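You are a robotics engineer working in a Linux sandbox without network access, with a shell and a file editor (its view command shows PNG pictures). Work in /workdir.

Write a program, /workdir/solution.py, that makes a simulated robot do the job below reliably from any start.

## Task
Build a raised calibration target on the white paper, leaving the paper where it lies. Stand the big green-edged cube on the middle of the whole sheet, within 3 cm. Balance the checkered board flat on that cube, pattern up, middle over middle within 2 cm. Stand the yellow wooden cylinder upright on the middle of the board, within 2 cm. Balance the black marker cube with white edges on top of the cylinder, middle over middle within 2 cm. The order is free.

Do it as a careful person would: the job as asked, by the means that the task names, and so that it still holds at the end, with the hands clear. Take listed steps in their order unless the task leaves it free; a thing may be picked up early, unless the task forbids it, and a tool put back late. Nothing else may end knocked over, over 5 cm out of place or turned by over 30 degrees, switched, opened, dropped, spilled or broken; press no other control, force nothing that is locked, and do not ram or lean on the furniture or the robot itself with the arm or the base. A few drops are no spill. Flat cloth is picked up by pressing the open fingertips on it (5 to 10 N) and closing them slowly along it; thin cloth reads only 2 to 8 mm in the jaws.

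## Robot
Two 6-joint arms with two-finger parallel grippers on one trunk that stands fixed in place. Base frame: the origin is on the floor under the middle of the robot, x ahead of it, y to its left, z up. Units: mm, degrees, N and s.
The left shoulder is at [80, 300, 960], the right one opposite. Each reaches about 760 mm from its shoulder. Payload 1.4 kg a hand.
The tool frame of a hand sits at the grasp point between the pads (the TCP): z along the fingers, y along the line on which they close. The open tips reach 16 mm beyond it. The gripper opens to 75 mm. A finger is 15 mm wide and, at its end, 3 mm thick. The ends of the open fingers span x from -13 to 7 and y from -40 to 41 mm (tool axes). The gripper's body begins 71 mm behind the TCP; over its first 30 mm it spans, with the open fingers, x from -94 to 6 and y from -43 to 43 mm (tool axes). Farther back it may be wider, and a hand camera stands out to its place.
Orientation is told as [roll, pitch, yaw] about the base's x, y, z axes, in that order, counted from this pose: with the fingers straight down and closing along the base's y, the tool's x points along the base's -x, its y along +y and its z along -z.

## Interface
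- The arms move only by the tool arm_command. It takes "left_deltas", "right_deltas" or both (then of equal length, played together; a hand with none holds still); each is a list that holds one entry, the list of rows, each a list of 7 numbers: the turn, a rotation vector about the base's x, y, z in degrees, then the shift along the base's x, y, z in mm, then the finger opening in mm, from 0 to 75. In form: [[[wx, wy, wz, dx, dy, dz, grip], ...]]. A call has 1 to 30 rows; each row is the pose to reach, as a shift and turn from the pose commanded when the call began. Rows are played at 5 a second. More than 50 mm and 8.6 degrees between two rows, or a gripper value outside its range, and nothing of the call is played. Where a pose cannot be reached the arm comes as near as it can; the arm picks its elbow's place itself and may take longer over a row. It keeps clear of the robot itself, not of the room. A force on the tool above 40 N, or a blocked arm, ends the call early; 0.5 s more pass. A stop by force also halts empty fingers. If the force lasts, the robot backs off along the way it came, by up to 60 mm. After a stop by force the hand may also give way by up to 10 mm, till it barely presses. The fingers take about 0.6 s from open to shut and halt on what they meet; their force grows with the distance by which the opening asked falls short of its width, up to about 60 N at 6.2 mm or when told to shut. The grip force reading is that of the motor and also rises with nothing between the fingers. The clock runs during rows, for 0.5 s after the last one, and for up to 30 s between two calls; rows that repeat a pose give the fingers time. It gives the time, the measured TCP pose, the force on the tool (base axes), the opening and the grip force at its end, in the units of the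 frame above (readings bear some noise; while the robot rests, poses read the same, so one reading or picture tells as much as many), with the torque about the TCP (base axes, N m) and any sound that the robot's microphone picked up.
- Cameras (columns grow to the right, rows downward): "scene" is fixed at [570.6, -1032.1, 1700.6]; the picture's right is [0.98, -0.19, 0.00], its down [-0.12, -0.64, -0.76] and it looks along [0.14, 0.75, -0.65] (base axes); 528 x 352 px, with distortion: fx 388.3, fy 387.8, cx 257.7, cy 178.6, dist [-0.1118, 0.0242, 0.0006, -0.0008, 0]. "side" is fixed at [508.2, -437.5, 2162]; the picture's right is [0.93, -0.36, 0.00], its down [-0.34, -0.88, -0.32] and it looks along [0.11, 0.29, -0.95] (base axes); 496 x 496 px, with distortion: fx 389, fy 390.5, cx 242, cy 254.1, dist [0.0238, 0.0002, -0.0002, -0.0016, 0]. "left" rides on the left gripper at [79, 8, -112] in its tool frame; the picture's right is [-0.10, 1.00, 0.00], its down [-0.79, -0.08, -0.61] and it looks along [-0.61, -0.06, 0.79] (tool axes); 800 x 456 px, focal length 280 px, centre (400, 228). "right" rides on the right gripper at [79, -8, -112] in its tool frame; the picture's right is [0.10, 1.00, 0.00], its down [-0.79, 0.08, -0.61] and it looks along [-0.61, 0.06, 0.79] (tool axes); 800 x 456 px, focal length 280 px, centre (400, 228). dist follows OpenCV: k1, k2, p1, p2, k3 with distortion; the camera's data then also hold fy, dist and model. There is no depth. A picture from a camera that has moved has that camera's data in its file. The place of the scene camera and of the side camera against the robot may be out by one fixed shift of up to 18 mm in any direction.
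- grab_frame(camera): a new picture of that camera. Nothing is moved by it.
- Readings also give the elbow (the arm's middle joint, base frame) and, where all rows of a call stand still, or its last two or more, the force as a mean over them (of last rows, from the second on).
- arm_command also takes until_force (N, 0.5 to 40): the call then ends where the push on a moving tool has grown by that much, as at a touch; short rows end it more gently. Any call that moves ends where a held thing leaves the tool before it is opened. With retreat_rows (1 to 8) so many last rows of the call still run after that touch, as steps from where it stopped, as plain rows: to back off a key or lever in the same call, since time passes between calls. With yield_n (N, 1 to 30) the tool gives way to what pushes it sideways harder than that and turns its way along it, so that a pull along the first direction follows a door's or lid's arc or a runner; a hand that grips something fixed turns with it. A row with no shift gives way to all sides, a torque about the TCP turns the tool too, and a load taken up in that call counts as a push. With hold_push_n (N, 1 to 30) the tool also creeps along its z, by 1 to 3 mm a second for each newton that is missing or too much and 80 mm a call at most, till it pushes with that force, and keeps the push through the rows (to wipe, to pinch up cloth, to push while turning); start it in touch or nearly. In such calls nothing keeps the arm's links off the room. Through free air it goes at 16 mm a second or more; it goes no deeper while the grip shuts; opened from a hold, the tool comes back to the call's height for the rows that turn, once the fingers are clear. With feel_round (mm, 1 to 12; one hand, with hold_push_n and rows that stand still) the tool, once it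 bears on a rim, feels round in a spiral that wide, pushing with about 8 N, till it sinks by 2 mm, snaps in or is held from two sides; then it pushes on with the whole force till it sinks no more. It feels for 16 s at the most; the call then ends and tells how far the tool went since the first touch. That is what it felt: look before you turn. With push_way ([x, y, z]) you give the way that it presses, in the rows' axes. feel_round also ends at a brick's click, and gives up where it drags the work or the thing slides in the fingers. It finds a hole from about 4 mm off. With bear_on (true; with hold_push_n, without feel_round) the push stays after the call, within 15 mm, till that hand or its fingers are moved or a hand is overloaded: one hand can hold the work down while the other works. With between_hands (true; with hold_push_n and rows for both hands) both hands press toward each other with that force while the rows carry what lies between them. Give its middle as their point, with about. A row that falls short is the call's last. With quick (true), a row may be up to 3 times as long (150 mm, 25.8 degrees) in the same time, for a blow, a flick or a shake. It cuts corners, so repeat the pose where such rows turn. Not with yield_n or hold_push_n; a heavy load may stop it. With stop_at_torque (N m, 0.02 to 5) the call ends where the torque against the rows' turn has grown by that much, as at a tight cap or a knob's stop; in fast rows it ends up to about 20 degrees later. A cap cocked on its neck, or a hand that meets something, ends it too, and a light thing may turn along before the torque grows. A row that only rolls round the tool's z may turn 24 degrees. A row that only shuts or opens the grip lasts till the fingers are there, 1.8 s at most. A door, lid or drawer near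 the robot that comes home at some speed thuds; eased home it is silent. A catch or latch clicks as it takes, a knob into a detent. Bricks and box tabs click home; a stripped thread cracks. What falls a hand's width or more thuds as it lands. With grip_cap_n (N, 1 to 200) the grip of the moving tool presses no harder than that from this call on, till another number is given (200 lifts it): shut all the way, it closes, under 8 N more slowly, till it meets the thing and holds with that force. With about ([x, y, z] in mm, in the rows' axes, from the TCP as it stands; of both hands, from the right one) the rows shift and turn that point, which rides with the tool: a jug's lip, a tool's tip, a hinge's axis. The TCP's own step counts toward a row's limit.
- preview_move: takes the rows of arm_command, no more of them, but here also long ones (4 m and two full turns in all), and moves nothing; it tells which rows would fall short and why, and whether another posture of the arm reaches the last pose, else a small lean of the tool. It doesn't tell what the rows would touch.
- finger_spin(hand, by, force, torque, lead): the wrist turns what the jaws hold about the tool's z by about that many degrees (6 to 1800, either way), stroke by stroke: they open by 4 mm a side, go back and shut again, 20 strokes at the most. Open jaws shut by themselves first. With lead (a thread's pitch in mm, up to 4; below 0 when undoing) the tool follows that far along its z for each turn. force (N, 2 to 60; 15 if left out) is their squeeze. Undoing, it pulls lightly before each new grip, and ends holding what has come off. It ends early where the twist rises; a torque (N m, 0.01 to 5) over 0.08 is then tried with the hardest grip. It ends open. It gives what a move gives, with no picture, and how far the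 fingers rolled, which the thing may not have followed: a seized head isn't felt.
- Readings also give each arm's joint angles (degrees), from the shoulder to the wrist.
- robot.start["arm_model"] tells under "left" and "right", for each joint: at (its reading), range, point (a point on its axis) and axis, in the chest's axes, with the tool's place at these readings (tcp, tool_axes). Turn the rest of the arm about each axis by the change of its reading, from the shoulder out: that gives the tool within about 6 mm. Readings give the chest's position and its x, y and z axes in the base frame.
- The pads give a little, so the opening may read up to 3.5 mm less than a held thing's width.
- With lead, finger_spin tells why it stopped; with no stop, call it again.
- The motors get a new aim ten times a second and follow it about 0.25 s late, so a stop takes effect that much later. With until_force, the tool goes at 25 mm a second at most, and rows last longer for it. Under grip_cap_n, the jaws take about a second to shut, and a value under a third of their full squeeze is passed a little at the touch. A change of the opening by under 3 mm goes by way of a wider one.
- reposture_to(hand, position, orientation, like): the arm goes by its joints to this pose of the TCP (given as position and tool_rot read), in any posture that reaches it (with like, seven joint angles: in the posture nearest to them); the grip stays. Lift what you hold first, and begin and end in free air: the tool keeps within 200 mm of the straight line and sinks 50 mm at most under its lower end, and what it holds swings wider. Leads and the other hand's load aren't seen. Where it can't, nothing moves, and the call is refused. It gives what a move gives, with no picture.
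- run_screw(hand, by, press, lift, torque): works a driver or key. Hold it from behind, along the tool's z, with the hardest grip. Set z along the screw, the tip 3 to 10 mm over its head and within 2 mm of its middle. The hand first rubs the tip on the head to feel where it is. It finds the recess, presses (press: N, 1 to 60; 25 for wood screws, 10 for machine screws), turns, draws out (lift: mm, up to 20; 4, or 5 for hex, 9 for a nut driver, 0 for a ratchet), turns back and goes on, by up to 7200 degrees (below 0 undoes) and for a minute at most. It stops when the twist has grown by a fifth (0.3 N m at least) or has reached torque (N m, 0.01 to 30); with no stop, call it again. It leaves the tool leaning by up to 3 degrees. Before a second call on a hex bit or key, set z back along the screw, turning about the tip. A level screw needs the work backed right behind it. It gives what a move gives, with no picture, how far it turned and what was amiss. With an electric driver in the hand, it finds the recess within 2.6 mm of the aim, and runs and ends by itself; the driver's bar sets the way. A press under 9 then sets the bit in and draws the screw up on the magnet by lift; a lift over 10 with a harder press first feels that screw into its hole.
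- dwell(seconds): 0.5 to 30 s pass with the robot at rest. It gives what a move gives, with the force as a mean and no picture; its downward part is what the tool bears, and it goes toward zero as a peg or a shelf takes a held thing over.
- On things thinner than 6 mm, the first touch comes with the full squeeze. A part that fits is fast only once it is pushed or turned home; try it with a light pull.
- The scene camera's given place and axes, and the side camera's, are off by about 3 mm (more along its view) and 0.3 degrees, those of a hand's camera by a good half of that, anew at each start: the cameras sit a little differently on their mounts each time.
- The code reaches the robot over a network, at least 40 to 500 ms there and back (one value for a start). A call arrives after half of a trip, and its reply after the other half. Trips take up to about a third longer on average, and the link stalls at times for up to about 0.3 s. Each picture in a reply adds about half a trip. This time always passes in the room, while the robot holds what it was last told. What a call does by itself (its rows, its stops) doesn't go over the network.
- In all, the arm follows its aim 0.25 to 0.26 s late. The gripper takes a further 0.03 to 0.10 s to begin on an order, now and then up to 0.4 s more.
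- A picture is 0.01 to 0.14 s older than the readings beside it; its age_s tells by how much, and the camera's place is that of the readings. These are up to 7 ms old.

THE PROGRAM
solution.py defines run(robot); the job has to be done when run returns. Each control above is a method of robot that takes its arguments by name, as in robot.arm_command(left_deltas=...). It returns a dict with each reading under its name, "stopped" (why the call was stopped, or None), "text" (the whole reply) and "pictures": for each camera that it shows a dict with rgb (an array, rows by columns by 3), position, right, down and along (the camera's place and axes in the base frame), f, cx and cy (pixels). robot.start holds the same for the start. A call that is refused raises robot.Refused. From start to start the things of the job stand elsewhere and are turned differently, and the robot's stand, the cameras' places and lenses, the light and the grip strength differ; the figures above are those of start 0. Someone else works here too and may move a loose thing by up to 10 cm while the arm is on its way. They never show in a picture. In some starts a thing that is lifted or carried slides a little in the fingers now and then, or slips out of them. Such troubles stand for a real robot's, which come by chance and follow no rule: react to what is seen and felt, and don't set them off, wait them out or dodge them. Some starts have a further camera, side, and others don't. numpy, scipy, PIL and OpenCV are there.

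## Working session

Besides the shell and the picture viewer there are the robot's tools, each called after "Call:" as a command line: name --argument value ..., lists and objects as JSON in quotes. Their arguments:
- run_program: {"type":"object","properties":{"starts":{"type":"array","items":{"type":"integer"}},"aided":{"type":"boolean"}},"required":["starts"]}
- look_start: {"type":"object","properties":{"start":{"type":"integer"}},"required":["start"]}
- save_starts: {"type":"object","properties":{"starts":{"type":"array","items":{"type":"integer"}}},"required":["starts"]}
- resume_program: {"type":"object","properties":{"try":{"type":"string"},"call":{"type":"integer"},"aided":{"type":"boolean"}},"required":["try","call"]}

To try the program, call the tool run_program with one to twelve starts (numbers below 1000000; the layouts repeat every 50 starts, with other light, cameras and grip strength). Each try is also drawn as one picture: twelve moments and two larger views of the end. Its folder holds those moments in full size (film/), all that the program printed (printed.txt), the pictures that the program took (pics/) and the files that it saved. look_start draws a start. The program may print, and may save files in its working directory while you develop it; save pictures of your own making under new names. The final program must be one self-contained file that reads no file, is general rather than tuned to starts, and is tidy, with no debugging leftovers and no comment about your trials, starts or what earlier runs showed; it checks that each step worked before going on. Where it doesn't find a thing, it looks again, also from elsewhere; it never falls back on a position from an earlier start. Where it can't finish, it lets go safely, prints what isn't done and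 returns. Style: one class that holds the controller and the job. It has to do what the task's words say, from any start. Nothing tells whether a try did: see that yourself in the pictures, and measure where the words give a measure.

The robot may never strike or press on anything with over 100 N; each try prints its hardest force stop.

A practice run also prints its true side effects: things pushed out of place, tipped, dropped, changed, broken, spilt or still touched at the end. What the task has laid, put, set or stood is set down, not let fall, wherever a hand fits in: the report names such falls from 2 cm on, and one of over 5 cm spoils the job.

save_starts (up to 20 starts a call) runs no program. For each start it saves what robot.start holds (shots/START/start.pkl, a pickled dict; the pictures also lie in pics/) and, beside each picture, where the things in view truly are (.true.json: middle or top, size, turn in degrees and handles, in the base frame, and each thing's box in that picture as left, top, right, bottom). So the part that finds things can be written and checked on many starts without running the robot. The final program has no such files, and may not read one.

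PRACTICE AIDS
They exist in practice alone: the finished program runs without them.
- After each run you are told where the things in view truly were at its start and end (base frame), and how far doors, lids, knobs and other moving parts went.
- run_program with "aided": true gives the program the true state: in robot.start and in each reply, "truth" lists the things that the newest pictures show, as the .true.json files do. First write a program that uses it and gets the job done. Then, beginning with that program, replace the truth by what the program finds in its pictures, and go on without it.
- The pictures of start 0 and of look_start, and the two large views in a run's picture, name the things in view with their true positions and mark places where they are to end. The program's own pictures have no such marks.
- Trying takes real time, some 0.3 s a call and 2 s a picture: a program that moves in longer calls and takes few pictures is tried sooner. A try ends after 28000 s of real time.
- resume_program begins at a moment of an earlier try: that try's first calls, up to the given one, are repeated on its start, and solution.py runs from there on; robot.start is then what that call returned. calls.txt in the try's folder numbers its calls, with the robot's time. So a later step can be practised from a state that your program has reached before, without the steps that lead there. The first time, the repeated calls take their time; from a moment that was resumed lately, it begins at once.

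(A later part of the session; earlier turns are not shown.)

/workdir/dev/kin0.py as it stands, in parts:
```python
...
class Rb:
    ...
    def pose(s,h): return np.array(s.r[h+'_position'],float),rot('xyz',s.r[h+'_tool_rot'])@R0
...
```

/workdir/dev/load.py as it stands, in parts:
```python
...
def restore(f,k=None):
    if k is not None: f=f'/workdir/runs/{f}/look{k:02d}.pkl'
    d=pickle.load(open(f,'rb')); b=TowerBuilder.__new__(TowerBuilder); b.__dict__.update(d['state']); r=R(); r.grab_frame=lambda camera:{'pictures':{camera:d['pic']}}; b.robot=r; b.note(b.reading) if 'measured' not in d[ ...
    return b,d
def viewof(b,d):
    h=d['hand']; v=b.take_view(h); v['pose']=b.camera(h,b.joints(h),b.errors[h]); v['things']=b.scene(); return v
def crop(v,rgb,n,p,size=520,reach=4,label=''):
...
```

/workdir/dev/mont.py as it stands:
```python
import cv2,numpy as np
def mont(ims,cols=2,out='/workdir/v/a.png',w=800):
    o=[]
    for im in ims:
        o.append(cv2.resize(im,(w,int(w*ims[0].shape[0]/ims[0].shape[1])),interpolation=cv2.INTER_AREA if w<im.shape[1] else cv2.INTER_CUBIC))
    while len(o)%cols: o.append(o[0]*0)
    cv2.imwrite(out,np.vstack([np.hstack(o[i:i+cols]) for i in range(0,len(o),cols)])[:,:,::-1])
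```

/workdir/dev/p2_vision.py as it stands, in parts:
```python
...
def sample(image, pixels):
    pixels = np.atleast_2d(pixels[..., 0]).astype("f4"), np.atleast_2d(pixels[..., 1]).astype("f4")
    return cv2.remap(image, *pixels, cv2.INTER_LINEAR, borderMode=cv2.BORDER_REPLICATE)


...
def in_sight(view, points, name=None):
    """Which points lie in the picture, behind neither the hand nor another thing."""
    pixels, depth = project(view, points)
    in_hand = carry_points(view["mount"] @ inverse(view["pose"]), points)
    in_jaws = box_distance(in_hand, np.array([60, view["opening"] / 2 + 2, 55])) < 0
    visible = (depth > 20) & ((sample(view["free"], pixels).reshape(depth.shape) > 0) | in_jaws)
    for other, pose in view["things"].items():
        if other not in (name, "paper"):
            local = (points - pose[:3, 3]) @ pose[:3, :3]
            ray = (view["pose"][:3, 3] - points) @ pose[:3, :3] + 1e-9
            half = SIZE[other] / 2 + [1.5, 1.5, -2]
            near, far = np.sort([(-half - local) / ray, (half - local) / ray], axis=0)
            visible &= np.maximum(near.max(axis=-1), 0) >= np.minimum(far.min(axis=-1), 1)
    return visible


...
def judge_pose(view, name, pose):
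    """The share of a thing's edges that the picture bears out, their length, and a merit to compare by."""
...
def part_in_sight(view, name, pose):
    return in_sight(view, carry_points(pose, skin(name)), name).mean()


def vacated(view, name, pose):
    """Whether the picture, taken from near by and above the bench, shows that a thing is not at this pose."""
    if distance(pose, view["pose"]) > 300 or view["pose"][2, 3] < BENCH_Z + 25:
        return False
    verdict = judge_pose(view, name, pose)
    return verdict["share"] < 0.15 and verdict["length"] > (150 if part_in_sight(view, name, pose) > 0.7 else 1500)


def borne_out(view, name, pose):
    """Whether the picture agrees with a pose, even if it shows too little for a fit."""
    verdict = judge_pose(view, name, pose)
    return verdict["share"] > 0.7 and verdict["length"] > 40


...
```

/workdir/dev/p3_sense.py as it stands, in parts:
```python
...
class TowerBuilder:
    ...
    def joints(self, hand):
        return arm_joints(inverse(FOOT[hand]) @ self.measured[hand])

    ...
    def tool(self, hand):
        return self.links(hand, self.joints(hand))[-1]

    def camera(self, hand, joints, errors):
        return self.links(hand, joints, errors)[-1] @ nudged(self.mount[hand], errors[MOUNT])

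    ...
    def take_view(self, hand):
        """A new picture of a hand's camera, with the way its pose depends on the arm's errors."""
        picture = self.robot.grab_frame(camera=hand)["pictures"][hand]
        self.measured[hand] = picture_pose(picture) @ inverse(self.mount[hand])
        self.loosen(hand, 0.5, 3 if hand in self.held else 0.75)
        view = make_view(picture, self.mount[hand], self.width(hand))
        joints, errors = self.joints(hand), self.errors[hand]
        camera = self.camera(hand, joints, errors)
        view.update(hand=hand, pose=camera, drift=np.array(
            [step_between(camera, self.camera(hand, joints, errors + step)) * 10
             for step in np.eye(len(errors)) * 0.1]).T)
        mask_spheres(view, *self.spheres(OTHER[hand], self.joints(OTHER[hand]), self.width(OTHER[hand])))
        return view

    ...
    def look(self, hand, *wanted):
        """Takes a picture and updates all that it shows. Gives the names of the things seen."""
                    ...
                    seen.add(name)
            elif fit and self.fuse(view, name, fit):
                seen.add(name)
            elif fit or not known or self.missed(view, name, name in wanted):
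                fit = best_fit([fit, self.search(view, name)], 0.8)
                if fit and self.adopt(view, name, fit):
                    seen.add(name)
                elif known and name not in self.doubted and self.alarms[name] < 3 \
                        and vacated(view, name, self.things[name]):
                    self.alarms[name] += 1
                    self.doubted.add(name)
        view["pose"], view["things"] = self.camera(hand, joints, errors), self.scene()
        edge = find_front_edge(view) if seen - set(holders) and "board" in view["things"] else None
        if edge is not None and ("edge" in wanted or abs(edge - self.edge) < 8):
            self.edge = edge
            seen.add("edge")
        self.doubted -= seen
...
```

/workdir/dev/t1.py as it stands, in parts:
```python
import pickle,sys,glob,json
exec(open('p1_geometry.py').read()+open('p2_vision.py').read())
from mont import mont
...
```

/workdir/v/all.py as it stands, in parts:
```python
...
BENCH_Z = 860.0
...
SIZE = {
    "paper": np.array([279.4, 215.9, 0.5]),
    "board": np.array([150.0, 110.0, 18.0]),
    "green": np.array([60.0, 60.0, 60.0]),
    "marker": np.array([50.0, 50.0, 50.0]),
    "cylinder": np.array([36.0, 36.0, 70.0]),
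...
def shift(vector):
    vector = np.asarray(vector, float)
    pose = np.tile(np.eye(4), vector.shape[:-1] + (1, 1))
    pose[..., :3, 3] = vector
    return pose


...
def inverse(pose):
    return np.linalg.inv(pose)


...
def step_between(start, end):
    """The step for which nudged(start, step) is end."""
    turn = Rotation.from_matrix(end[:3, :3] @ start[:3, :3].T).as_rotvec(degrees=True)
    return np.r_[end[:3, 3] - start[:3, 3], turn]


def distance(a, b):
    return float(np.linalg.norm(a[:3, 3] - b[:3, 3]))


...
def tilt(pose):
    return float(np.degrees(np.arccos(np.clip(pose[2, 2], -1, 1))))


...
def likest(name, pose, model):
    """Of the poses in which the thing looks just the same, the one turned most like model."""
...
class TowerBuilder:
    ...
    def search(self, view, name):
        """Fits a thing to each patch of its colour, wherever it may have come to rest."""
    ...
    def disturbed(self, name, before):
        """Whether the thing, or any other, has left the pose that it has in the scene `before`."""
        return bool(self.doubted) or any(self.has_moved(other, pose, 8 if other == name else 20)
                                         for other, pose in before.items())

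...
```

```bash
cd /workdir; cat dev/p5_move.py; sed -n 1,62p dev/p6_job.py
```

```text
    # ------------------------------------------------------------ moving

    def play(self, hand, poses, openings):
        """Sends poses (as the arm reads them) and finger openings as one call. Gives what went wrong, if anything."""
        rows = [[*map(float, np.roll(step_between(self.command[hand], pose), 3)), float(opening)]
                for pose, opening in zip(poses, openings)]
        try:
            self.note(self.robot.arm_command(**{f"{hand}_deltas": [rows]}))
        except self.robot.Refused as refusal:
            return f"was refused a move ({refusal})"
        self.command[hand], self.opening[hand] = poses[-1], openings[-1]
        trouble = self.reading["stopped"] or ("fell short" if "out of reach" in self.reading["text"] else None)
        if trouble:
            # The robot now counts on from about where the hand is; a load has drawn it down since.
            joints, lag = self.joints(hand), joint_lag(self.joints(hand))
            self.sag[hand] *= hand in self.held and self.holds(hand, self.held[hand][0])
            drop = self.sag[hand] - np.clip(self.sag[hand], -lag, lag)
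            self.command[hand] = FOOT[hand] @ arm_frames(joints + drop)[-1]
            self.restate(hand, self.command[hand])
        return trouble

    def restate(self, hand, pose):
        """Commands a nearby pose outright, not as a step, so that robot and program agree on it again."""
        turn = Rotation.from_matrix((pose @ FINGERS_DOWN)[:3, :3]).as_euler("xyz", degrees=True)
        try:
            self.note(self.robot.reposture_to(hand=hand, position=pose[:3, 3].tolist(), orientation=turn.tolist(),
                                              like=list(self.reading[f"{hand}_joint angles"])))
        except self.robot.Refused:
            return
        self.command[hand] = self.measured[hand] if self.reading["stopped"] else pose

    def joint_aims(self, hand, path):
        """The commands that drive the arm along a joint path, and those that just keep it at each point.

        The first lead each joint by its lag and by its sag under the load; on a short way, a joint
        that is seen to trail farther keeps that lead. The second let friction bear a part of a
        heavy load, as the robot takes too wide a gap at the end of a call for a blocked arm.
        """
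        first = arm_joints(inverse(FOOT[hand]) @ self.command[hand])
        lead, lag = first - self.sag[hand] - path[0], joint_lag(path[-1])
        most = lag + (1.2 if np.abs(path - path[0]).max() < 20 else 0)
        low, high = np.clip(lead, -most, -lag), np.clip(lead, lag, most)
        sags = load_sag(path, *self.held[hand]) if hand in self.held else 0 * path
        driving = [first]
        for before, joints, sag in zip(path, path[1:], sags[1:]):
            lead = np.clip(lead + 8 * (joints - before), low, high)
            driving.append(joints + lead + sag)
        self.sag[hand] = sags[-1]
        heavy = (np.abs(sags) > lag) & (np.abs(sags).sum(axis=1, keepdims=True) > 3.5)
        keeping = np.where(heavy, path + sags - 0.9 * lag * np.sign(sags), driving)
        return np.clip([driving, keeping], JOINT_LOW + 0.3, JOINT_HIGH - 0.3)

    def follow(self, hand, path, speed):
        """Moves along a joint path, starting and ending gently, and lets the arm come to rest."""
        aims = self.joint_aims(hand, path)
        poses = arm_frames(aims[0])[-1]
        steps = np.array([step_between(a, b) for a, b in zip(poses, poses[1:])])
        rows = np.max([np.linalg.norm(steps[:, :3], axis=1) / speed,
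                       np.linalg.norm(steps[:, 3:], axis=1) / (2 + speed / 8),
                       np.abs(np.diff(aims[0], axis=0)).max(axis=1) / (2 + speed / 6)], axis=0)
        rows = np.r_[0, rows.cumsum()]
        count = int(rows[-1]) + 3
        pace = np.minimum(np.minimum(np.arange(count) + 1, count - np.arange(count)) / 3, 1)
        pace = np.r_[pace, 0, 0].cumsum()
        aims = np.apply_along_axis(lambda angles: np.interp(pace / pace[-1] * rows[-1], rows, angles), 1, aims)
        driving, keeping = FOOT[hand] @ arm_frames(aims)[-1]
        for part in np.array_split(range(len(driving)), len(driving) // 29 + 1):
            poses = [*driving[part], keeping[part[-1]]]
            trouble = self.play(hand, poses, [self.opening[hand]] * len(poses))
            if trouble and "blocked" in trouble and hand in self.held:
                # Sag under a load can pass for a block; the arm is free if it gets there after all.
                self.restate(hand, driving[part[-1]])
                trouble = trouble if distance(self.measured[hand], poses[-1]) > 45 else None
            if trouble:
                raise RuntimeError(f"the {hand} hand {trouble}")

    def travel(self, hand, goal, may_clear=True):
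        """Goes through free air; the other hand makes way if it has to."""
        path = self.route(hand, goal)
        if path is None and may_clear and OTHER[hand] not in self.held:
            self.travel(OTHER[hand], PARKED[OTHER[hand]], may_clear=False)
            path = self.route(hand, goal)
        if path is None:
            raise RuntimeError(f"no free way for the {hand} hand")
        self.follow(hand, path, CARRYING if hand in self.held else FAST)

    def glide(self, hand, tool, speed):
        """Moves the tool in a straight line."""
        path = self.joints_for(hand, straight_line(self.tool(hand), tool, 3))
        self.follow(hand, np.vstack([self.joints(hand), within_limits(path[1:])]), speed)

    def glide_exactly(self, hand, tool, speed, tolerance=2.5):
        """Glides and corrects until the tool is there."""
        for _ in range(4):
            self.glide(hand, tool, speed)
            miss = step_between(self.tool(hand), tool)
            if np.linalg.norm(miss[:3]) > 15:
                raise RuntimeError(f"the {hand} hand is held up")
            if np.linalg.norm(miss[:3]) < tolerance and np.linalg.norm(miss[3:]) < 1.5:
                return

    def feel_down(self, hand):
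        """Goes on downward in short steps until the hand no longer follows."""
        for _ in range(5):
            start = self.tool(hand)
            self.glide(hand, rise(-PROBE) @ start, CREEPING)
            if self.tool(hand)[2, 3] > start[2, 3] - PROBE / 2:
                return

    def relax(self, hand):
        """Takes the command back to where the hand is, so that it neither presses nor lifts."""
        self.sag[hand] = np.zeros(6)
        step = step_between(self.command[hand], self.measured[hand])
        poses = [nudged(self.command[hand], step * part) for part in (0.25, 0.5, 0.75, 1, 1)]
        self.play(hand, poses, [self.opening[hand]] * len(poses))

    def set_fingers(self, hand, *openings):
        """Takes the fingers through these openings; if the call is cut short, straight to the last."""
        for rows in (openings, openings[-1:] * 4):
            trouble = self.play(hand, [self.command[hand]] * len(rows), rows)
            if not trouble:
                return
        raise RuntimeError(f"the {hand} hand {trouble}")

    def withdraw(self, hand):
        """Opens an empty hand and takes it out from among the things, backward or upward."""
        if self.opening[hand] == 0:
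            self.set_fingers(hand, *np.linspace(self.width(hand), 50, 5).clip(0, OPEN)[1:])
        world, tool = self.world(hand), self.tool(hand)
        if self.clearance(hand, self.joints(hand), self.width(hand), world) < 25:
            ends = [rise(up) @ tool @ rise(-back) for up, back in ((0, BACK_OFF), (BACK_OFF, 0), (30, 30))]
            ways = np.array([[nudged(tool, step_between(tool, end) * part) for end in ends]
                             for part in np.linspace(0.2, 1, 5)])
            ease = np.mean([self.ease(hand, [stations], self.width(hand), world) for stations in ways], axis=0)
            self.glide(hand, ends[ease.argmax()], SLOW)

    def park(self, hand):
        if np.abs(self.joints(hand) - PARKED[hand]).max() > 4:
            self.travel(hand, PARKED[hand])

    # ------------------------------------------------------------ finding things

    def look_at(self, point, *wanted, hands=SIDE):
        """Looks at a point with the free hand that sees it best. Gives the names of the things seen."""
        views = {hand: self.viewpoint(hand, point) for hand in hands if hand not in self.held}
        hand = min(views, key=lambda hand: views[hand][1], default=None)
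        if hand is None or views[hand][1] == np.inf:
            return set()
        self.travel(hand, views[hand][0])
        return self.look(hand, *wanted)

    def sweep(self, wanted, points):
        """Looks at one point after the other until the wanted things have been seen."""
        missing = set(wanted)
        for point in points:
            if missing:
                missing -= self.look_at(np.array([*point, BENCH_Z + 20][:3]), *missing)
        return missing

    def find(self, name):
        """Looks for a thing where it should be, then round about, then all over the bench."""
        near = [self.things[name][:3, 3]] if name in self.things else []
        near += [place[:2] + step for place in near for step in ((0, 0), (-90, 0), (0, 110), (0, -110), (110, 0))]
        if self.sweep([name], near + SEARCH_POINTS):
            self.things.pop(name, None)
            raise RuntimeError(f"the {LABEL[name]} is not to be seen")

    def find_edge(self):
        """Measures the bench's front edge, beside the board."""
        nearest = min(pose[0, 3] for pose in self.things.values())
        for ahead, aside in product((0, 50, -50), (0, 120, -80)):
            x = self.edge + 20 if self.edge > NEAREST_EDGE else nearest - 20
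            if "edge" in self.look_at(np.array([x - ahead, self.things["board"][1, 3] + aside, BENCH_Z]), "edge"):
                return
        raise RuntimeError("the bench's front edge is not to be seen")

    def survey(self):
        """Raises the hands, then calibrates both arms while they look the bench over."""
        for hand in SIDE:
            self.glide(hand, rise(110) @ self.tool(hand), FAST)
            self.follow(hand, joint_path(self.joints(hand), PARKED[hand]), FAST)
        for hand, side in SIDE.items():
            for x, y in SURVEY_POINTS:
                self.look_at(np.array([x, y * side, BENCH_Z]), hands=[hand])
            self.park(hand)

    # ------------------------------------------------------------ handling things

    def holds(self, hand, name):
        return -7 < self.width(hand) - GRIP_WIDTH[name] < 6

    def has_moved(self, name, before, tolerance=8):
        step = step_between(before, likest(name, self.things[name], before))
        return max(np.linalg.norm(step[:3]), 1.3 * np.linalg.norm(step[3:])) > tolerance

    def disturbed(self, name, before):
        """Whether the thing, or any other, has left the pose that it has in the scene `before`."""
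        return bool(self.doubted) or any(self.has_moved(other, pose, 8 if other == name else 20)
                                         for other, pose in before.items())

    def following(self, name, before):
```

```bash
cd /workdir/dev; mkdir -p old8; cp p[0-9]_*.py old8/; python3 - <<'E'
import re
s=open('p2_vision.py').read()
s=s.replace('''    """Which points lie in the picture, behind neither the hand nor another thing."""''','''    """Which points lie in the picture, behind neither the hand, the bench's front nor another thing."""''')
s=s.replace('''    visible = (depth > 20) & ((sample(view["free"], pixels).reshape(depth.shape) > 0) | in_jaws)
''','''    visible = (depth > 20) & ((sample(view["free"], pixels).reshape(depth.shape) > 0) | in_jaws)
    x, _, z = view["pose"][:3, 3]
    if z < BENCH_Z + 25 and x < view["edge"]:
        visible &= (points[..., 2] - z) * (view["edge"] - x) > (BENCH_Z + 3 - z) * (points[..., 0] - x)
''')
s=s.replace('''    """Whether the picture, taken from near by and above the bench, shows that a thing is not at this pose."""
    if distance(pose, view["pose"]) > 300 or view["pose"][2, 3] < BENCH_Z + 25:
''','''    """Whether the picture, taken from near by, shows that a thing is not at this pose."""
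    if distance(pose, view["pose"]) > 300:
''')
open('p2_vision.py','w').write(s)
s=open('p3_sense.py').read()
s=s.replace('''        view.update(hand=hand, pose=camera, drift=np.array(''','''        view.update(hand=hand, pose=camera, edge=self.edge, drift=np.array(''')
open('p3_sense.py','w').write(s)
E
cat > c24.py <<'E'
exec(open('load.py').read())
from multiprocessing import Pool
def one(r):
    out=[]
    for f in sorted(glob.glob(f'/workdir/runs/{r}/look*.pkl')):
        b,d=restore(f); h=d['hand']
        cam=b.camera(h,b.joints(h),b.errors[h])
        if cam[2,3]>BENCH_Z+25: continue
        v=viewof(b,d)
        o=''
        for n,p in b.things.items():
            if distance(p,cam)<300:
                j=judge_pose(v,n,p)
                if j['length']>40: o+=' %s%s s%.2f L%d p%.2f%s'%(n[:3],'*' if n in d['wanted'] else '',j['share'],j['length'],part_in_sight(v,n,p),' VAC' if vacated(v,n,p) else '')
        b,d=restore(f); before=dict(b.things); t0=b.tool(h); db=set(b.doubted)
        seen=b.look(h,*d['wanted']); t1=b.tool(h)
        for n in seen:
            if n in before: o+=' |%s %s'%(n[:3],step_between(inverse(t0)@before[n],likest(n,inverse(t1)@b.things[n],inverse(t0)@before[n])))
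        if b.doubted-db: o+=' DOUBT %s'%(b.doubted-db)
        out.append('%s %s z%d dx%d w%s held%s %s'%(r[:3]+r[9:],f[-6:-4],cam[2,3],b.edge-cam[0,3],[w[:3] for w in d['wanted']],[n[:3] for n,_ in b.held.values()],o))
    return out
R_=sorted(os.path.basename(p) for p in glob.glob('/workdir/runs/'+sys.argv[1]+'_*'))
with Pool(2) as P:
    for l in sum(P.map(one,R_),[]): print(l)
E
time python3 c24.py 050 | cut -c1-250
```

```text
050707 41 z829 dx97 w['cyl'] held[]  mar s1.00 L143 p0.37 cyl* s1.00 L203 p0.58 |cyl [-0.  -0.1 -0.7 -0.  -0.   0.2] |mar [-0.5  0.1 -0.7  0.  -0.   0.2]
050707 42 z827 dx48 w['cyl'] held[]  cyl* s0.00 L151 p0.33 |cyl [ 0.   0.9  0.1 -0.   0.   0.2]
050707 54 z849 dx82 w['mar'] held[]  mar* s0.38 L182 p0.67 |mar [-0.6  1.6 -0.4 -0.1 -0.   0.1]
050707 55 z839 dx34 w['mar'] held[] 
050716 38 z872 dx26 w['mar'] held[]  mar* s0.33 L396 p1.00 |blu [-0.3 -2.3 -0.7  0.1 -0.1 -0. ] |mar [-0.2 -1.3  1.1  0.2 -0.1  0. ]
050717 37 z865 dx62 w['mar'] held[]  mar* s0.10 L401 p0.78 VAC |blu [-0.1 -2.2 -1.3 -0.  -0.  -0.1] |mar [-0.2 -1.1  0.7  0.2 -0.   0. ]
050719 48 z862 dx83 w['cyl'] held[]  cyl* s1.00 L276 p0.75 |blu [ 0.4  0.8  0.2 -0.1 -0.   0. ] |cyl [ 0.4  0.3 -0.3 -0.  -0.   0.1] |gre [ 0.3  0.6 -0.6 -0.1 -0.   0. ]
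050719 49 z851 dx34 w['cyl'] held[]  cyl* s0.00 L225 p0.50 |cyl [-0.1 -0.5 -0.5 -0.  -0.   0.1]
050719 53 z883 dx134 w['mar'] held[]  mar* s0.94 L315 p0.74 |cyl [ 2.3 -0.8 -0.4 -0.   0.2  0.2] |gre [ 2.2  0.2 -0.  -0.1  0.2  0.1] |mar [ 1.3  0.1 -0.3 -0.1  0.2  0.1]
050719 54 z824 dx134 w['mar'] held[]  mar* s0.98 L244 p0.67 |mar [-0.   0.  -0.1 -0.1 -0.   0. ]
050719 55 z818 dx86 w['mar'] held[]  mar* s0.53 L287 p0.63 |mar [ 0.3 -0.9 -0.1  0.   0.1  0. ]
050722 43 z877 dx92 w['mar'] held[]  mar* s0.80 L399 p0.93 |blu [-0.8 -0.5 -0.9  0.  -0.1 -0. ] |mar [-0.3 -0.4 -0.4  0.  -0.1 -0. ]
050724 39 z884 dx56 w['mar'] held[]  mar* s0.49 L288 p1.00 |gre [-0.8  0.9 -0.5 -0.1 -0.1  0. ] |mar [-0.5  0.5 -0.1 -0.1 -0.1  0. ]
050724 40 z866 dx22 w['mar'] held[]  mar* s0.50 L377 p1.00 |gre [-1.3  0.9 -1.  -0.1 -0.2  0. ] |mar [-0.8  0.5 -0.5 -0.2 -0.2 -0. ]
050727 43 z875 dx40 w['mar'] held[]  mar* s0.50 L384 p1.00 |mar [ 0.  -0.2  0.1 -0.  -0.1 -0.1]
050733 37 z865 dx73 w['mar'] held[]  mar* s0.36 L390 p0.67 |gre [-1.   2.2  1.9 -0.2 -0.1 -0.1] |mar [-0.3  1.5  1.  -0.3 -0.1 -0.1]
050738 38 z867 dx67 w['mar'] held[]  mar* s1.00 L393 p0.81 |gre [-0.4  0.5 -1.1 -0.1 -0.  -0. ] |mar [-0.4  0.3 -0.9 -0.1 -0.  -0. ]
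050742 44 z863 dx70 w['mar'] held[]  mar* s0.58 L384 p0.67 |blu [-0.4  0.4 -0.   0.1 -0.1 -0.1] |mar [ 0.4  0.5  0.5  0.1 -0.1 -0.1]
050749 37 z867 dx71 w['mar'] held[]  mar* s0.50 L396 p0.74 |gre [ 0.  -2.7 -1.   0.4  0.   0. ] |mar [ 0.  -1.9 -0.3  0.3  0.  -0. ]
real	0m7.989s
user	0m10.303s
sys	0m0.863s
```

```bash
cd /workdir/dev; for r in 036 038 039 040 041 047 048 049; do python3 c24.py $r; done > ../v/c24.txt 2>&1; wc -l ../v/c24.txt; python3 - <<'E'
import re
n=0;ns=0
for l in open('/workdir/v/c24.txt'):
    m=re.search(r"w\[(.*?)\] held\[(.*?)\]",l)
    if not m: print(l[:200]); continue
    w=re.findall(r"'(\w+)'",m.group(1))
    big=any(max(abs(float(x)) for x in v.split()[:3])>3 for v in re.findall(r'\|\w+ \[(.*?)\]',l))
    notseen=[x for x in w if '|'+x not in l]
    n+=1; ns+=bool(notseen)
    if big or 'DOUBT' in l or (notseen and 'boa' not in notseen): print(l.rstrip()[:260])
print(n,ns)
E
grep "w\['boa'\]" ../v/c24.txt | head -20 | cut -c1-220
```

```text
67 ../v/c24.txt
041407 55 z820 dx32 w['mar'] held[]
048603 43 z857 dx65 w['mar'] held[]  mar* s0.20 L275 p0.67 |mar [ 5.5  0.1 -5.1  1.   0.2  0.7]
048628 49 z846 dx29 w['mar'] held[]  mar* s0.13 L72 p0.11
049654 47 z836 dx34 w['mar'] held[]
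049692 64 z869 dx109 w['mar'] held[]  mar* s0.26 L300 p0.89 |blu [-0.7  1.9  3.4 -0.2 -0.1  0. ] |mar [-0.4  1.4  1.4 -0.3 -0.1  0. ]
67 3
```

```bash
cd /workdir/dev; cat > c25.py <<'E'
exec(open('load.py').read())
import re
from multiprocessing import Pool
def one(r):
    out=[]; rng=np.random.default_rng(int(r[9:])); stage=None
    for l in open(f'/workdir/runs/{r}/log.txt'):
        if 'PLAN' in l: stage=0; name=re.search(r'PLAN (\w+)',l).group(1); continue
        if 'Setback' in l: stage=None
        m=re.search(r'look(\d+) ',l)
        if m and stage is not None:
            k=int(m.group(1)); stage+=1
            if stage==2 and os.path.exists(f'/workdir/runs/{r}/look{k:02d}.pkl'):
                res=''
                for t in range(3):
                    b,d=restore(r,k); h=d['hand']
                    if name not in d['wanted'] or name not in b.things: break
                    a=rng.uniform(0,2*np.pi); dist=(20,45,85)[t]
                    b.things[name]=shift([dist*np.cos(a),dist*np.sin(a),0])@b.things[name]
                    before=dict(b.things); b.alarms=dict.fromkeys(SIZE,0); seen=b.look(h,name)
                    res+=' %s%s'%('D' if b.doubted else 'M' if b.disturbed(name,before) else 'S!' if name in seen else '-!','(%d,%d)'%(dist*np.cos(a),dist*np.sin(a)))
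                b,d=restore(r,k); seen=b.look(h,name)
                if res: out.append('%s %d %-8s z%d true:%s %s'%(r,k,name,b.camera(h,b.joints(h),b.errors[h])[2,3],name in seen,res))
    return out
R_=sorted(os.path.basename(p) for p in glob.glob('/workdir/runs/'+sys.argv[1]+'_*'))
with Pool(2) as P:
    for l in sum(P.map(one,R_),[]): print(l)
E
(time python3 c25.py 050; python3 c25.py 049;  python3 c25.py 041) > ../v/c25.txt 2>&1; grep -c true ../v/c25.txt; grep -c "true:False" ../v/c25.txt; grep "!\|true:False" ../v/c25.txt; python3 - <<'E'
exec(open('load.py').read())
b,d=restore('048_start603',43); v=viewof(b,d); a=crop(v,d['pic']['rgb'],'marker',b.things['marker'],label='before')
b.look(d['hand'],*d['wanted']); v=viewof(b,d); c=crop(v,d['pic']['rgb'],'marker',b.things['marker'],label='after')
mont([a,c],2,w=520)
E
```

```text
220
19
050_start707 16 board    z944 true:True  M(19,4) D(-19,40) -!(-84,-3)
050_start707 41 cylinder z829 true:True  M(-15,12) -!(28,-34) -!(-37,76)
050_start707 54 marker   z849 true:True  -!(-19,0) -!(41,17) -!(-46,71)
050_start716 16 board    z993 true:True  S!(-13,-14) D(27,-35) D(46,-70)
050_start716 37 marker   z897 true:True  -!(0,-19) D(-8,-44) D(-36,76)
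050_start717 16 board    z981 true:True  D(-3,-19) S!(-39,-20) D(13,-83)
050_start717 21 board    z895 true:False  -!(16,10) -!(-35,-28) -!(81,-24)
050_start719 48 cylinder z863 true:True  D(-18,-6) -!(-26,36) D(-84,10)
050_start719 54 marker   z824 true:True  M(19,-2) -!(35,27) -!(24,81)
050_start722 16 board    z996 true:True  -!(-19,-1) -!(-21,-39) -!(-77,35)
050_start722 21 board    z897 true:False  -!(9,17) -!(-42,13) D(-51,67)
050_start724 16 board    z969 true:False  -!(-19,0) D(33,-30) D(41,73)
050_start724 19 board    z997 true:True  -!(-18,-7) D(37,24) -!(-60,59)
050_start724 24 board    z897 true:False  -!(19,-2) -!(36,-26) -!(0,-84)
050_start727 22 board    z996 true:True  D(6,-18) D(31,32) -!(-68,-50)
050_start727 27 board    z916 true:True  -!(-8,17) -!(-16,41) -!(42,73)
050_start733 16 board    z979 true:True  S!(-12,-15) D(8,44) -!(-54,65)
050_start742 17 board    z961 true:True  M(-13,14) S!(-27,-35) -!(-27,80)
050_start742 23 board    z996 true:True  -!(-19,2) D(-10,43) D(16,83)
050_start742 28 board    z895 true:False  -!(4,-19) -!(24,-37) -!(75,39)
050_start742 43 marker   z886 true:True  D(-12,-15) D(-43,-12) -!(56,63)
050_start749 10 green    z955 true:True  M(19,-5) D(22,38) -!(-35,-77)
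049_start651 35 cylinder z900 true:False  -!(4,19) -!(13,-43) -!(40,74)
049_start651 47 marker   z849 true:True  -!(19,-3) -!(38,-23) -!(-13,-83)
049_start654 16 board    z995 true:True  D(-10,-17) -!(-31,32) -!(-81,-24)
049_start654 21 board    z894 true:False  -!(-4,19) -!(-44,1) -!(66,-52)
049_start654 46 marker   z843 true:True  -!(-17,9) -!(37,25) -!(-76,36)
049_start662 16 board    z996 true:True  -!(-17,10) -!(-14,-42) -!(-82,20)
049_start662 21 board    z896 true:False  -!(-15,12) -!(3,-44) -!(-67,-51)
049_start662 47 marker   z860 true:True  -!(14,-14) -!(39,-20) -!(17,83)
049_start666 16 board    z992 true:True  S!(-15,-13) -!(-24,37) D(-18,83)
049_start666 30 cylinder z927 true:True  M(-6,-19) D(9,44) -!(-13,83)
049_start671 16 board    z998 true:False  D(17,-8) D(33,-29) D(80,-26)
049_start671 24 board    z894 true:False  -!(-18,-6) -!(35,-27) -!(-79,-31)
049_start671 43 marker   z824 true:True  M(19,-2) -!(8,-44) -!(-24,-81)
049_start673 21 board    z898 true:False  -!(-19,-1) -!(30,33) -!(41,74)
049_start673 46 marker   z874 true:True  D(2,-19) -!(35,-27) D(71,46)
049_start677 37 cylinder z914 true:True  D(16,11) D(-16,41) -!(32,78)
049_start683 16 board    z975 true:True  D(-11,-16) S!(-25,-36) D(18,-83)
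049_start683 34 cylinder z902 true:True  D(11,-16) D(-29,33) -!(-22,82)
049_start683 40 marker   z869 true:True  D(19,-1) -!(-26,-36) D(55,64)
049_start688 16 board    z991 true:True  -!(-19,4) -!(-44,1) D(40,74)
049_start688 38 cylinder z925 true:True  S!(15,12) M(44,0) M(-64,55)
049_start688 52 marker   z868 true:True  -!(18,6) -!(-16,-41) -!(-23,-81)
049_start692 22 board    z997 true:True  -!(-19,3) D(7,-44) D(-23,81)
049_start692 36 cylinder z914 true:False  D(19,0) D(-44,-8) D(-54,-65)
049_start692 64 marker   z870 true:True  M(-18,-6) D(-44,-8) -!(-75,38)
049_start697 16 board    z997 true:True  D(-6,-19) -!(-31,31) -!(-83,-14)
049_start697 22 board    z997 true:True  D(0,-19) D(43,-13) -!(-21,-82)
049_start697 36 cylinder z941 true:False  D(19,0) D(19,40) D(-61,58)
049_start697 43 cylinder z895 true:False  -!(-8,-18) -!(-4,44) -!(-53,66)
041_start407 10 marker   z960 true:True  M(10,16) D(-1,44) -!(84,-9)
041_start407 22 board    z943 true:True  S!(-11,-16) M(22,-38) M(30,79)
041_start407 54 marker   z824 true:True  -!(-10,-16) -!(-34,-28) -!(-81,24)
041_start410 16 board    z976 true:True  M(-19,5) -!(-38,23) -!(-20,-82)
041_start410 22 board    z933 true:True  M(8,-18) D(-40,20) -!(12,-84)
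041_start414 16 board    z956 true:True  M(-19,0) -!(-43,9) D(82,-20)
041_start414 22 board    z996 true:True  -!(12,-15) -!(-38,-22) -!(-68,-50)
041_start414 27 board    z916 true:True  -!(-7,18) -!(33,29) -!(82,19)
041_start415 22 board    z894 true:False  -!(-2,-19) -!(35,-28) -!(74,-40)
041_start415 37 marker   z873 true:True  -!(-12,-15) D(42,14) -!(-84,-11)
041_start417 16 board    z978 true:True  M(-15,12) S!(-33,-30) D(71,45)
041_start417 21 board    z897 true:False  -!(19,-2) -!(12,-43) -!(43,73)
041_start419 36 cylinder z913 true:False  D(-18,6) D(-25,36) D(-83,13)
041_start419 45 cylinder z865 true:True  D(6,-18) -!(-27,-35) -!(-68,50)
041_start419 51 marker   z825 true:True  -!(19,-5) -!(-31,-32) -!(70,-46)
041_start420 16 board    z997 true:True  -!(-16,10) -!(-27,-35) D(1,-84)
041_start420 36 marker   z886 true:True  -!(2,19) D(-10,-43) D(26,80)
041_start422 16 board    z996 true:True  M(0,19) D(24,37) -!(-82,-21)
041_start422 21 board    z897 true:False  -!(16,11) -!(6,-44) -!(7,-84)
041_start424 16 board    z968 true:True  D(5,-19) S!(-30,-33) D(-11,84)
041_start424 21 board    z998 true:True  D(8,-18) -!(-32,31) D(9,-84)
041_start424 26 board    z896 true:False  -!(-15,-12) -!(41,16) -!(-10,-84)
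041_start426 16 board    z997 true:True  -!(-12,15) -!(-44,-1) D(23,-81)
041_start426 21 board    z914 true:True  S!(-18,-8) M(11,-43) M(-38,-75)
041_start426 36 marker   z913 true:True  -!(8,18) D(-14,-42) D(-65,54)
041_start427 16 board    z975 true:True  M(-10,-17) -!(-26,36) -!(-75,38)
041_start429 16 board    z940 true:True  M(15,-12) S!(-43,11) -!(-25,80)
041_start429 22 board    z998 true:True  D(18,-6) D(44,1) -!(-76,37)
```

View /workdir/v/a.png

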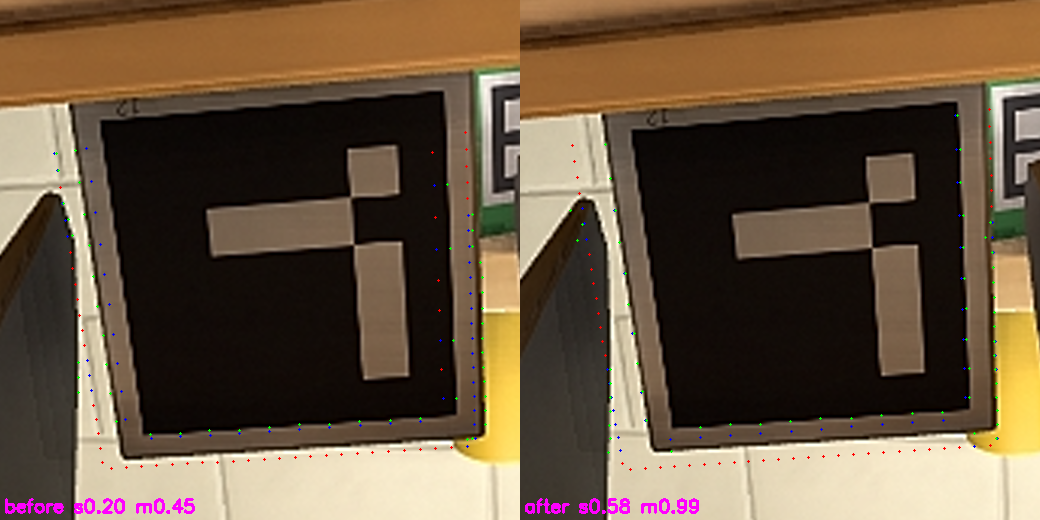

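```bash
cd /workdir/dev; cat > c26.py <<'E'
exec(open('load.py').read())
import re
from multiprocessing import Pool
def one(r):
    out=[]; stage=None
    for l in open(f'/workdir/runs/{r}/log.txt'):
        if 'PLAN' in l and 'NO' not in l: stage=0; name,kind=re.search(r'PLAN (\w+) (\w+)',l).groups(); continue
        if 'Setback' in l or (' fingers ' in l and re.search(r'fingers . 0 ',l)): stage=None
        m=re.search(r'look(\d+) ',l)
        if m and stage is not None:
            k=int(m.group(1)); stage+=1
            if stage<=3 and os.path.exists(f'/workdir/runs/{r}/look{k:02d}.pkl'):
                b,d=restore(r,k); h=d['hand']
                if name not in d['wanted'] or name not in b.things: continue
                p=b.things[name]; seen=b.look(h,name); v=viewof(b,d)
                if name in seen: out.append('seen %d'%stage); continue
                j=judge_pose(v,name,b.things[name]); T=d['truth']; 
                rel=''
                if name in T:
                    o=[n for n in T if n!=name and n in b.things and n!='paper']
                    if o: rel=(b.things[name][:3,3]-T[name]['centre'])-(b.things[o[0]][:3,3]-T[o[0]]['centre'])
                out.append('%s %d st%d %-8s %-6s z%d s%.2f L%d p%.2f %s err %s tilt %d'%(r,k,stage,name,kind,v['pose'][2,3],j['share'],j['length'],part_in_sight(v,name,b.things[name]),b.doubted or '',rel,tilt(p) if name=='cylinder' else 0))
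    return out
R_=sorted(os.path.basename(p) for a in sys.argv[1:] for p in glob.glob('/workdir/runs/'+a+'_*'))
with Pool(2) as P:
    for l in sum(P.map(one,R_),[]): print(l)
E
time python3 c26.py 040 041 047 049 050 > ../v/c26.txt 2>&1; grep seen ../v/c26.txt | sort | uniq -c; grep -v seen ../v/c26.txt | grep -v " L0 " | sort -k3,4
```

```text
    274 seen 1
    252 seen 2
    253 seen 3
050_start707 38 st1 cylinder direct z949 s0.00 L294 p0.75 {'cylinder'} err [ 27.8 -44.9  -0.3] tilt 0
049_start671 16 st2 board    pull   z998 s0.00 L1921 p0.56 {'board'} err [-3.  56.7 -0.1] tilt 0
050_start724 16 st2 board    pull   z969 s0.00 L2104 p0.53 {'board'} err [-7.1 92.1 -0.1] tilt 0
041_start419 36 st2 cylinder relay  z913 s0.00 L359 p1.00 {'cylinder'} err [78.7 33.  -0.3] tilt 0
049_start692 36 st2 cylinder direct z914 s0.00 L352 p1.00 {'cylinder'} err [-57.3   7.2  -0.3] tilt 0
049_start697 36 st2 cylinder direct z941 s0.00 L354 p1.00 {'cylinder'} err [54.8  0.3 -0.4] tilt 0
049_start697 43 st2 cylinder relay  z895 s0.00 L51 p0.08  err [0.5 1.  0.1] tilt 90
050_start717 22 st3 board    direct z891 s0.00 L51 p0.80  err [ 1.9 -4.1 -0.1] tilt 0
real	4m43.853s
user	8m33.177s
sys	0m12.119s
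```

```bash
cd /workdir/dev; python3 - <<'E'
s=open('p2_vision.py').read()
old=s[s.index('def vacated('):s.index('def borne_out(')]
new='''def vacated(view, name, pose, wanted):
    """Whether a picture from near by shows that a thing is not at this pose; less proof will do for a wanted one."""
    if distance(pose, view["pose"]) > 300:
        return False
    verdict = judge_pose(view, name, pose)
    if wanted:
        return verdict["share"] < 0.5 and verdict["length"] > 100
    return verdict["share"] < 0.15 and verdict["length"] > (150 if part_in_sight(view, name, pose) > 0.7 else 1500)


'''
open('p2_vision.py','w').write(s.replace(old,new))
s=open('p3_sense.py').read()
s=s.replace("and vacated(view, name, self.things[name]):","and vacated(view, name, self.things[name], name in wanted):")
open('p3_sense.py','w').write(s)
E
sed -i 's/vacated(v,n,p)/vacated(v,n,p,False)/' c24.py
(python3 c25.py 050; python3 c25.py 049) > ../v/c25b.txt 2>&1; grep -c true ../v/c25b.txt; grep "!" ../v/c25b.txt | grep -v "board    z89"; diff old8/p2_vision.py p2_vision.py; diff old8/p3_sense.py p3_sense.py
```

```text
150
050_start707 16 board    z944 true:True  M(19,4) D(-19,40) -!(-84,-3)
050_start716 16 board    z993 true:True  S!(-13,-14) D(27,-35) D(46,-70)
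050_start717 16 board    z981 true:True  D(-3,-19) S!(-39,-20) D(13,-83)
050_start722 16 board    z996 true:True  D(-19,-1) D(-21,-39) -!(-77,35)
050_start724 19 board    z997 true:True  D(-18,-7) D(37,24) -!(-60,59)
050_start727 22 board    z996 true:True  D(6,-18) D(31,32) -!(-68,-50)
050_start733 16 board    z979 true:True  S!(-12,-15) D(8,44) -!(-54,65)
050_start742 17 board    z961 true:True  M(-13,14) S!(-27,-35) D(-27,80)
049_start651 35 cylinder z900 true:False  -!(4,19) -!(13,-43) D(40,74)
049_start654 16 board    z995 true:True  D(-10,-17) D(-31,32) -!(-81,-24)
049_start662 16 board    z996 true:True  D(-17,10) D(-14,-42) -!(-82,20)
049_start666 16 board    z992 true:True  S!(-15,-13) D(-24,37) D(-18,83)
049_start671 43 marker   z824 true:True  M(19,-2) -!(8,-44) D(-24,-81)
049_start683 16 board    z975 true:True  D(-11,-16) S!(-25,-36) D(18,-83)
049_start688 38 cylinder z925 true:True  S!(15,12) M(44,0) M(-64,55)
049_start697 16 board    z997 true:True  D(-6,-19) D(-31,31) -!(-83,-14)
049_start697 43 cylinder z895 true:False  -!(-8,-18) D(-4,44) D(-53,66)
114c114
<     """Which points lie in the picture, behind neither the hand nor another thing."""
---
>     """Which points lie in the picture, behind neither the hand, the bench's front nor another thing."""
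118a119,121
>     x, _, z = view["pose"][:3, 3]
>     if z < BENCH_Z + 25 and x < view["edge"]:
>         visible &= (points[..., 2] - z) * (view["edge"] - x) > (BENCH_Z + 3 - z) * (points[..., 0] - x)
261,263c264,266
< def vacated(view, name, pose):
<     """Whether the picture, taken from near by and above the bench, shows that a thing is not at this pose."""
<     if distance(pose, view["pose"]) > 300 or view["pose"][2, 3] < BENCH_Z + 25:
---
> def vacated(view, name, pose, wanted):
>     """Whether a picture from near by shows that a thing is not at this pose; less proof will do for a wanted one."""
>     if distance(pose, view["pose"]) > 300:
265a269,270
>     if wanted:
>         return verdict["share"] < 0.5 and verdict["length"] > 100
223c223
<         view.update(hand=hand, pose=camera, drift=np.array(
---
>         view.update(hand=hand, pose=camera, edge=self.edge, drift=np.array(
254c254
<                         and vacated(view, name, self.things[name]):
---
>                         and vacated(view, name, self.things[name], name in wanted):
```

```bash
cd /workdir/dev; cat mk.sh; sh mk.sh; wc -l ../solution.py
```

```text
cd /workdir/dev; cat p[0-9]_*.py > ../solution.py; [ "$1" = final ] || cat devwrap.py >> ../solution.py; python -c "import ast;ast.parse(open('/workdir/solution.py').read())"
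1803 ../solution.py
```

Call:
run_program --starts '[807,707,857]' --aided true

```text
start 807: the program ran to its end; ended at 407 s after 195 calls; force stops 0; side effects: none; picture: runs/052_start807/film.png
truly, at the start (base frame, mm): test cube middle [558.0, 283.0, 890.0], turned -120.0 degrees; workbench top top [864.0, 70.0, 860.0], turned -90.0 degrees; calibration board middle [583.0, -249.0, 869.0], turned -90.0 degrees; wooden cylinder middle [737.0, -51.0, 895.0], turned -26.0 degrees; marker cube middle [566.0, 170.0, 885.0], turned -40.0 degrees; paper sheet middle [730.0, 120.0, 860.0], its own corners [[627.0, 263.0, 860.0], [617.0, -16.0, 861.0], [833.0, -23.0, 860.0], [843.0, 256.0, 861.0]], 100% lying open; test cube middle [775.0, -250.0, 880.0], turned -90.0 degrees
truly, at the end (base frame, mm): test cube middle [720.0, 123.0, 890.0], turned -81.0 degrees; workbench top top [864.0, 70.0, 860.0], turned -90.0 degrees; calibration board middle [719.0, 122.0, 929.0], turned -31.0 degrees; wooden cylinder middle [721.0, 122.0, 973.0], turned -56.0 degrees; marker cube middle [723.0, 121.0, 1033.0], turned -15.0 degrees
offsets [10.6  1.8  3.9  0.9]

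start 707: the program ran to its end; ended at 405 s after 197 calls; force stops 0; side effects: none; picture: runs/052_start707/film.png
truly, at the start (base frame, mm): test cube middle [558.0, 283.0, 890.0], turned -120.0 degrees; workbench top top [864.0, 70.0, 860.0], turned -90.0 degrees; calibration board middle [583.0, -249.0, 869.0], turned -90.0 degrees; wooden cylinder middle [737.0, -51.0, 895.0], turned -26.0 degrees; marker cube middle [566.0, 170.0, 885.0], turned -40.0 degrees; paper sheet middle [730.0, 120.0, 860.0], its own corners [[627.0, 263.0, 860.0], [617.0, -16.0, 861.0], [833.0, -23.0, 860.0], [843.0, 256.0, 861.0]], 100% lying open; test cube middle [775.0, -250.0, 880.0], turned -90.0 degrees
truly, at the end (base frame, mm): test cube middle [723.0, 122.0, 890.0], turned -82.0 degrees; workbench top top [864.0, 70.0, 860.0], turned -90.0 degrees; calibration board middle [726.0, 122.0, 929.0], turned 0.0 degrees; wooden cylinder middle [727.0, 122.0, 973.0], turned -88.0 degrees; marker cube middle [730.0, 122.0, 1033.0], turned -16.0 degrees
offsets [7.6 2.3 4.3 1.9]

start 857: the program ran to its end; ended at 411 s after 192 calls; force stops 0; side effects: none; picture: runs/052_start857/film.png
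truly, at the start (base frame, mm): test cube middle [558.0, 283.0, 890.0], turned -120.0 degrees; workbench top top [864.0, 70.0, 860.0], turned -90.0 degrees; calibration board middle [583.0, -249.0, 869.0], turned -90.0 degrees; wooden cylinder middle [737.0, -51.0, 895.0], turned -26.0 degrees; marker cube middle [566.0, 170.0, 885.0], turned -40.0 degrees; paper sheet middle [730.0, 120.0, 860.0], its own corners [[627.0, 263.0, 860.0], [617.0, -16.0, 861.0], [833.0, -23.0, 860.0], [843.0, 256.0, 861.0]], 100% lying open; test cube middle [775.0, -250.0, 880.0], turned -90.0 degrees
truly, at the end (base frame, mm): test cube middle [721.0, 121.0, 890.0], turned -122.0 degrees; workbench top top [864.0, 70.0, 860.0], turned -90.0 degrees; calibration board middle [720.0, 120.0, 929.0], turned -80.0 degrees; wooden cylinder middle [723.0, 118.0, 973.0], turned -57.0 degrees; marker cube middle [727.0, 116.0, 1033.0], turned -16.0 degrees
offsets [9.9 1.3 7.8 3.8]
```

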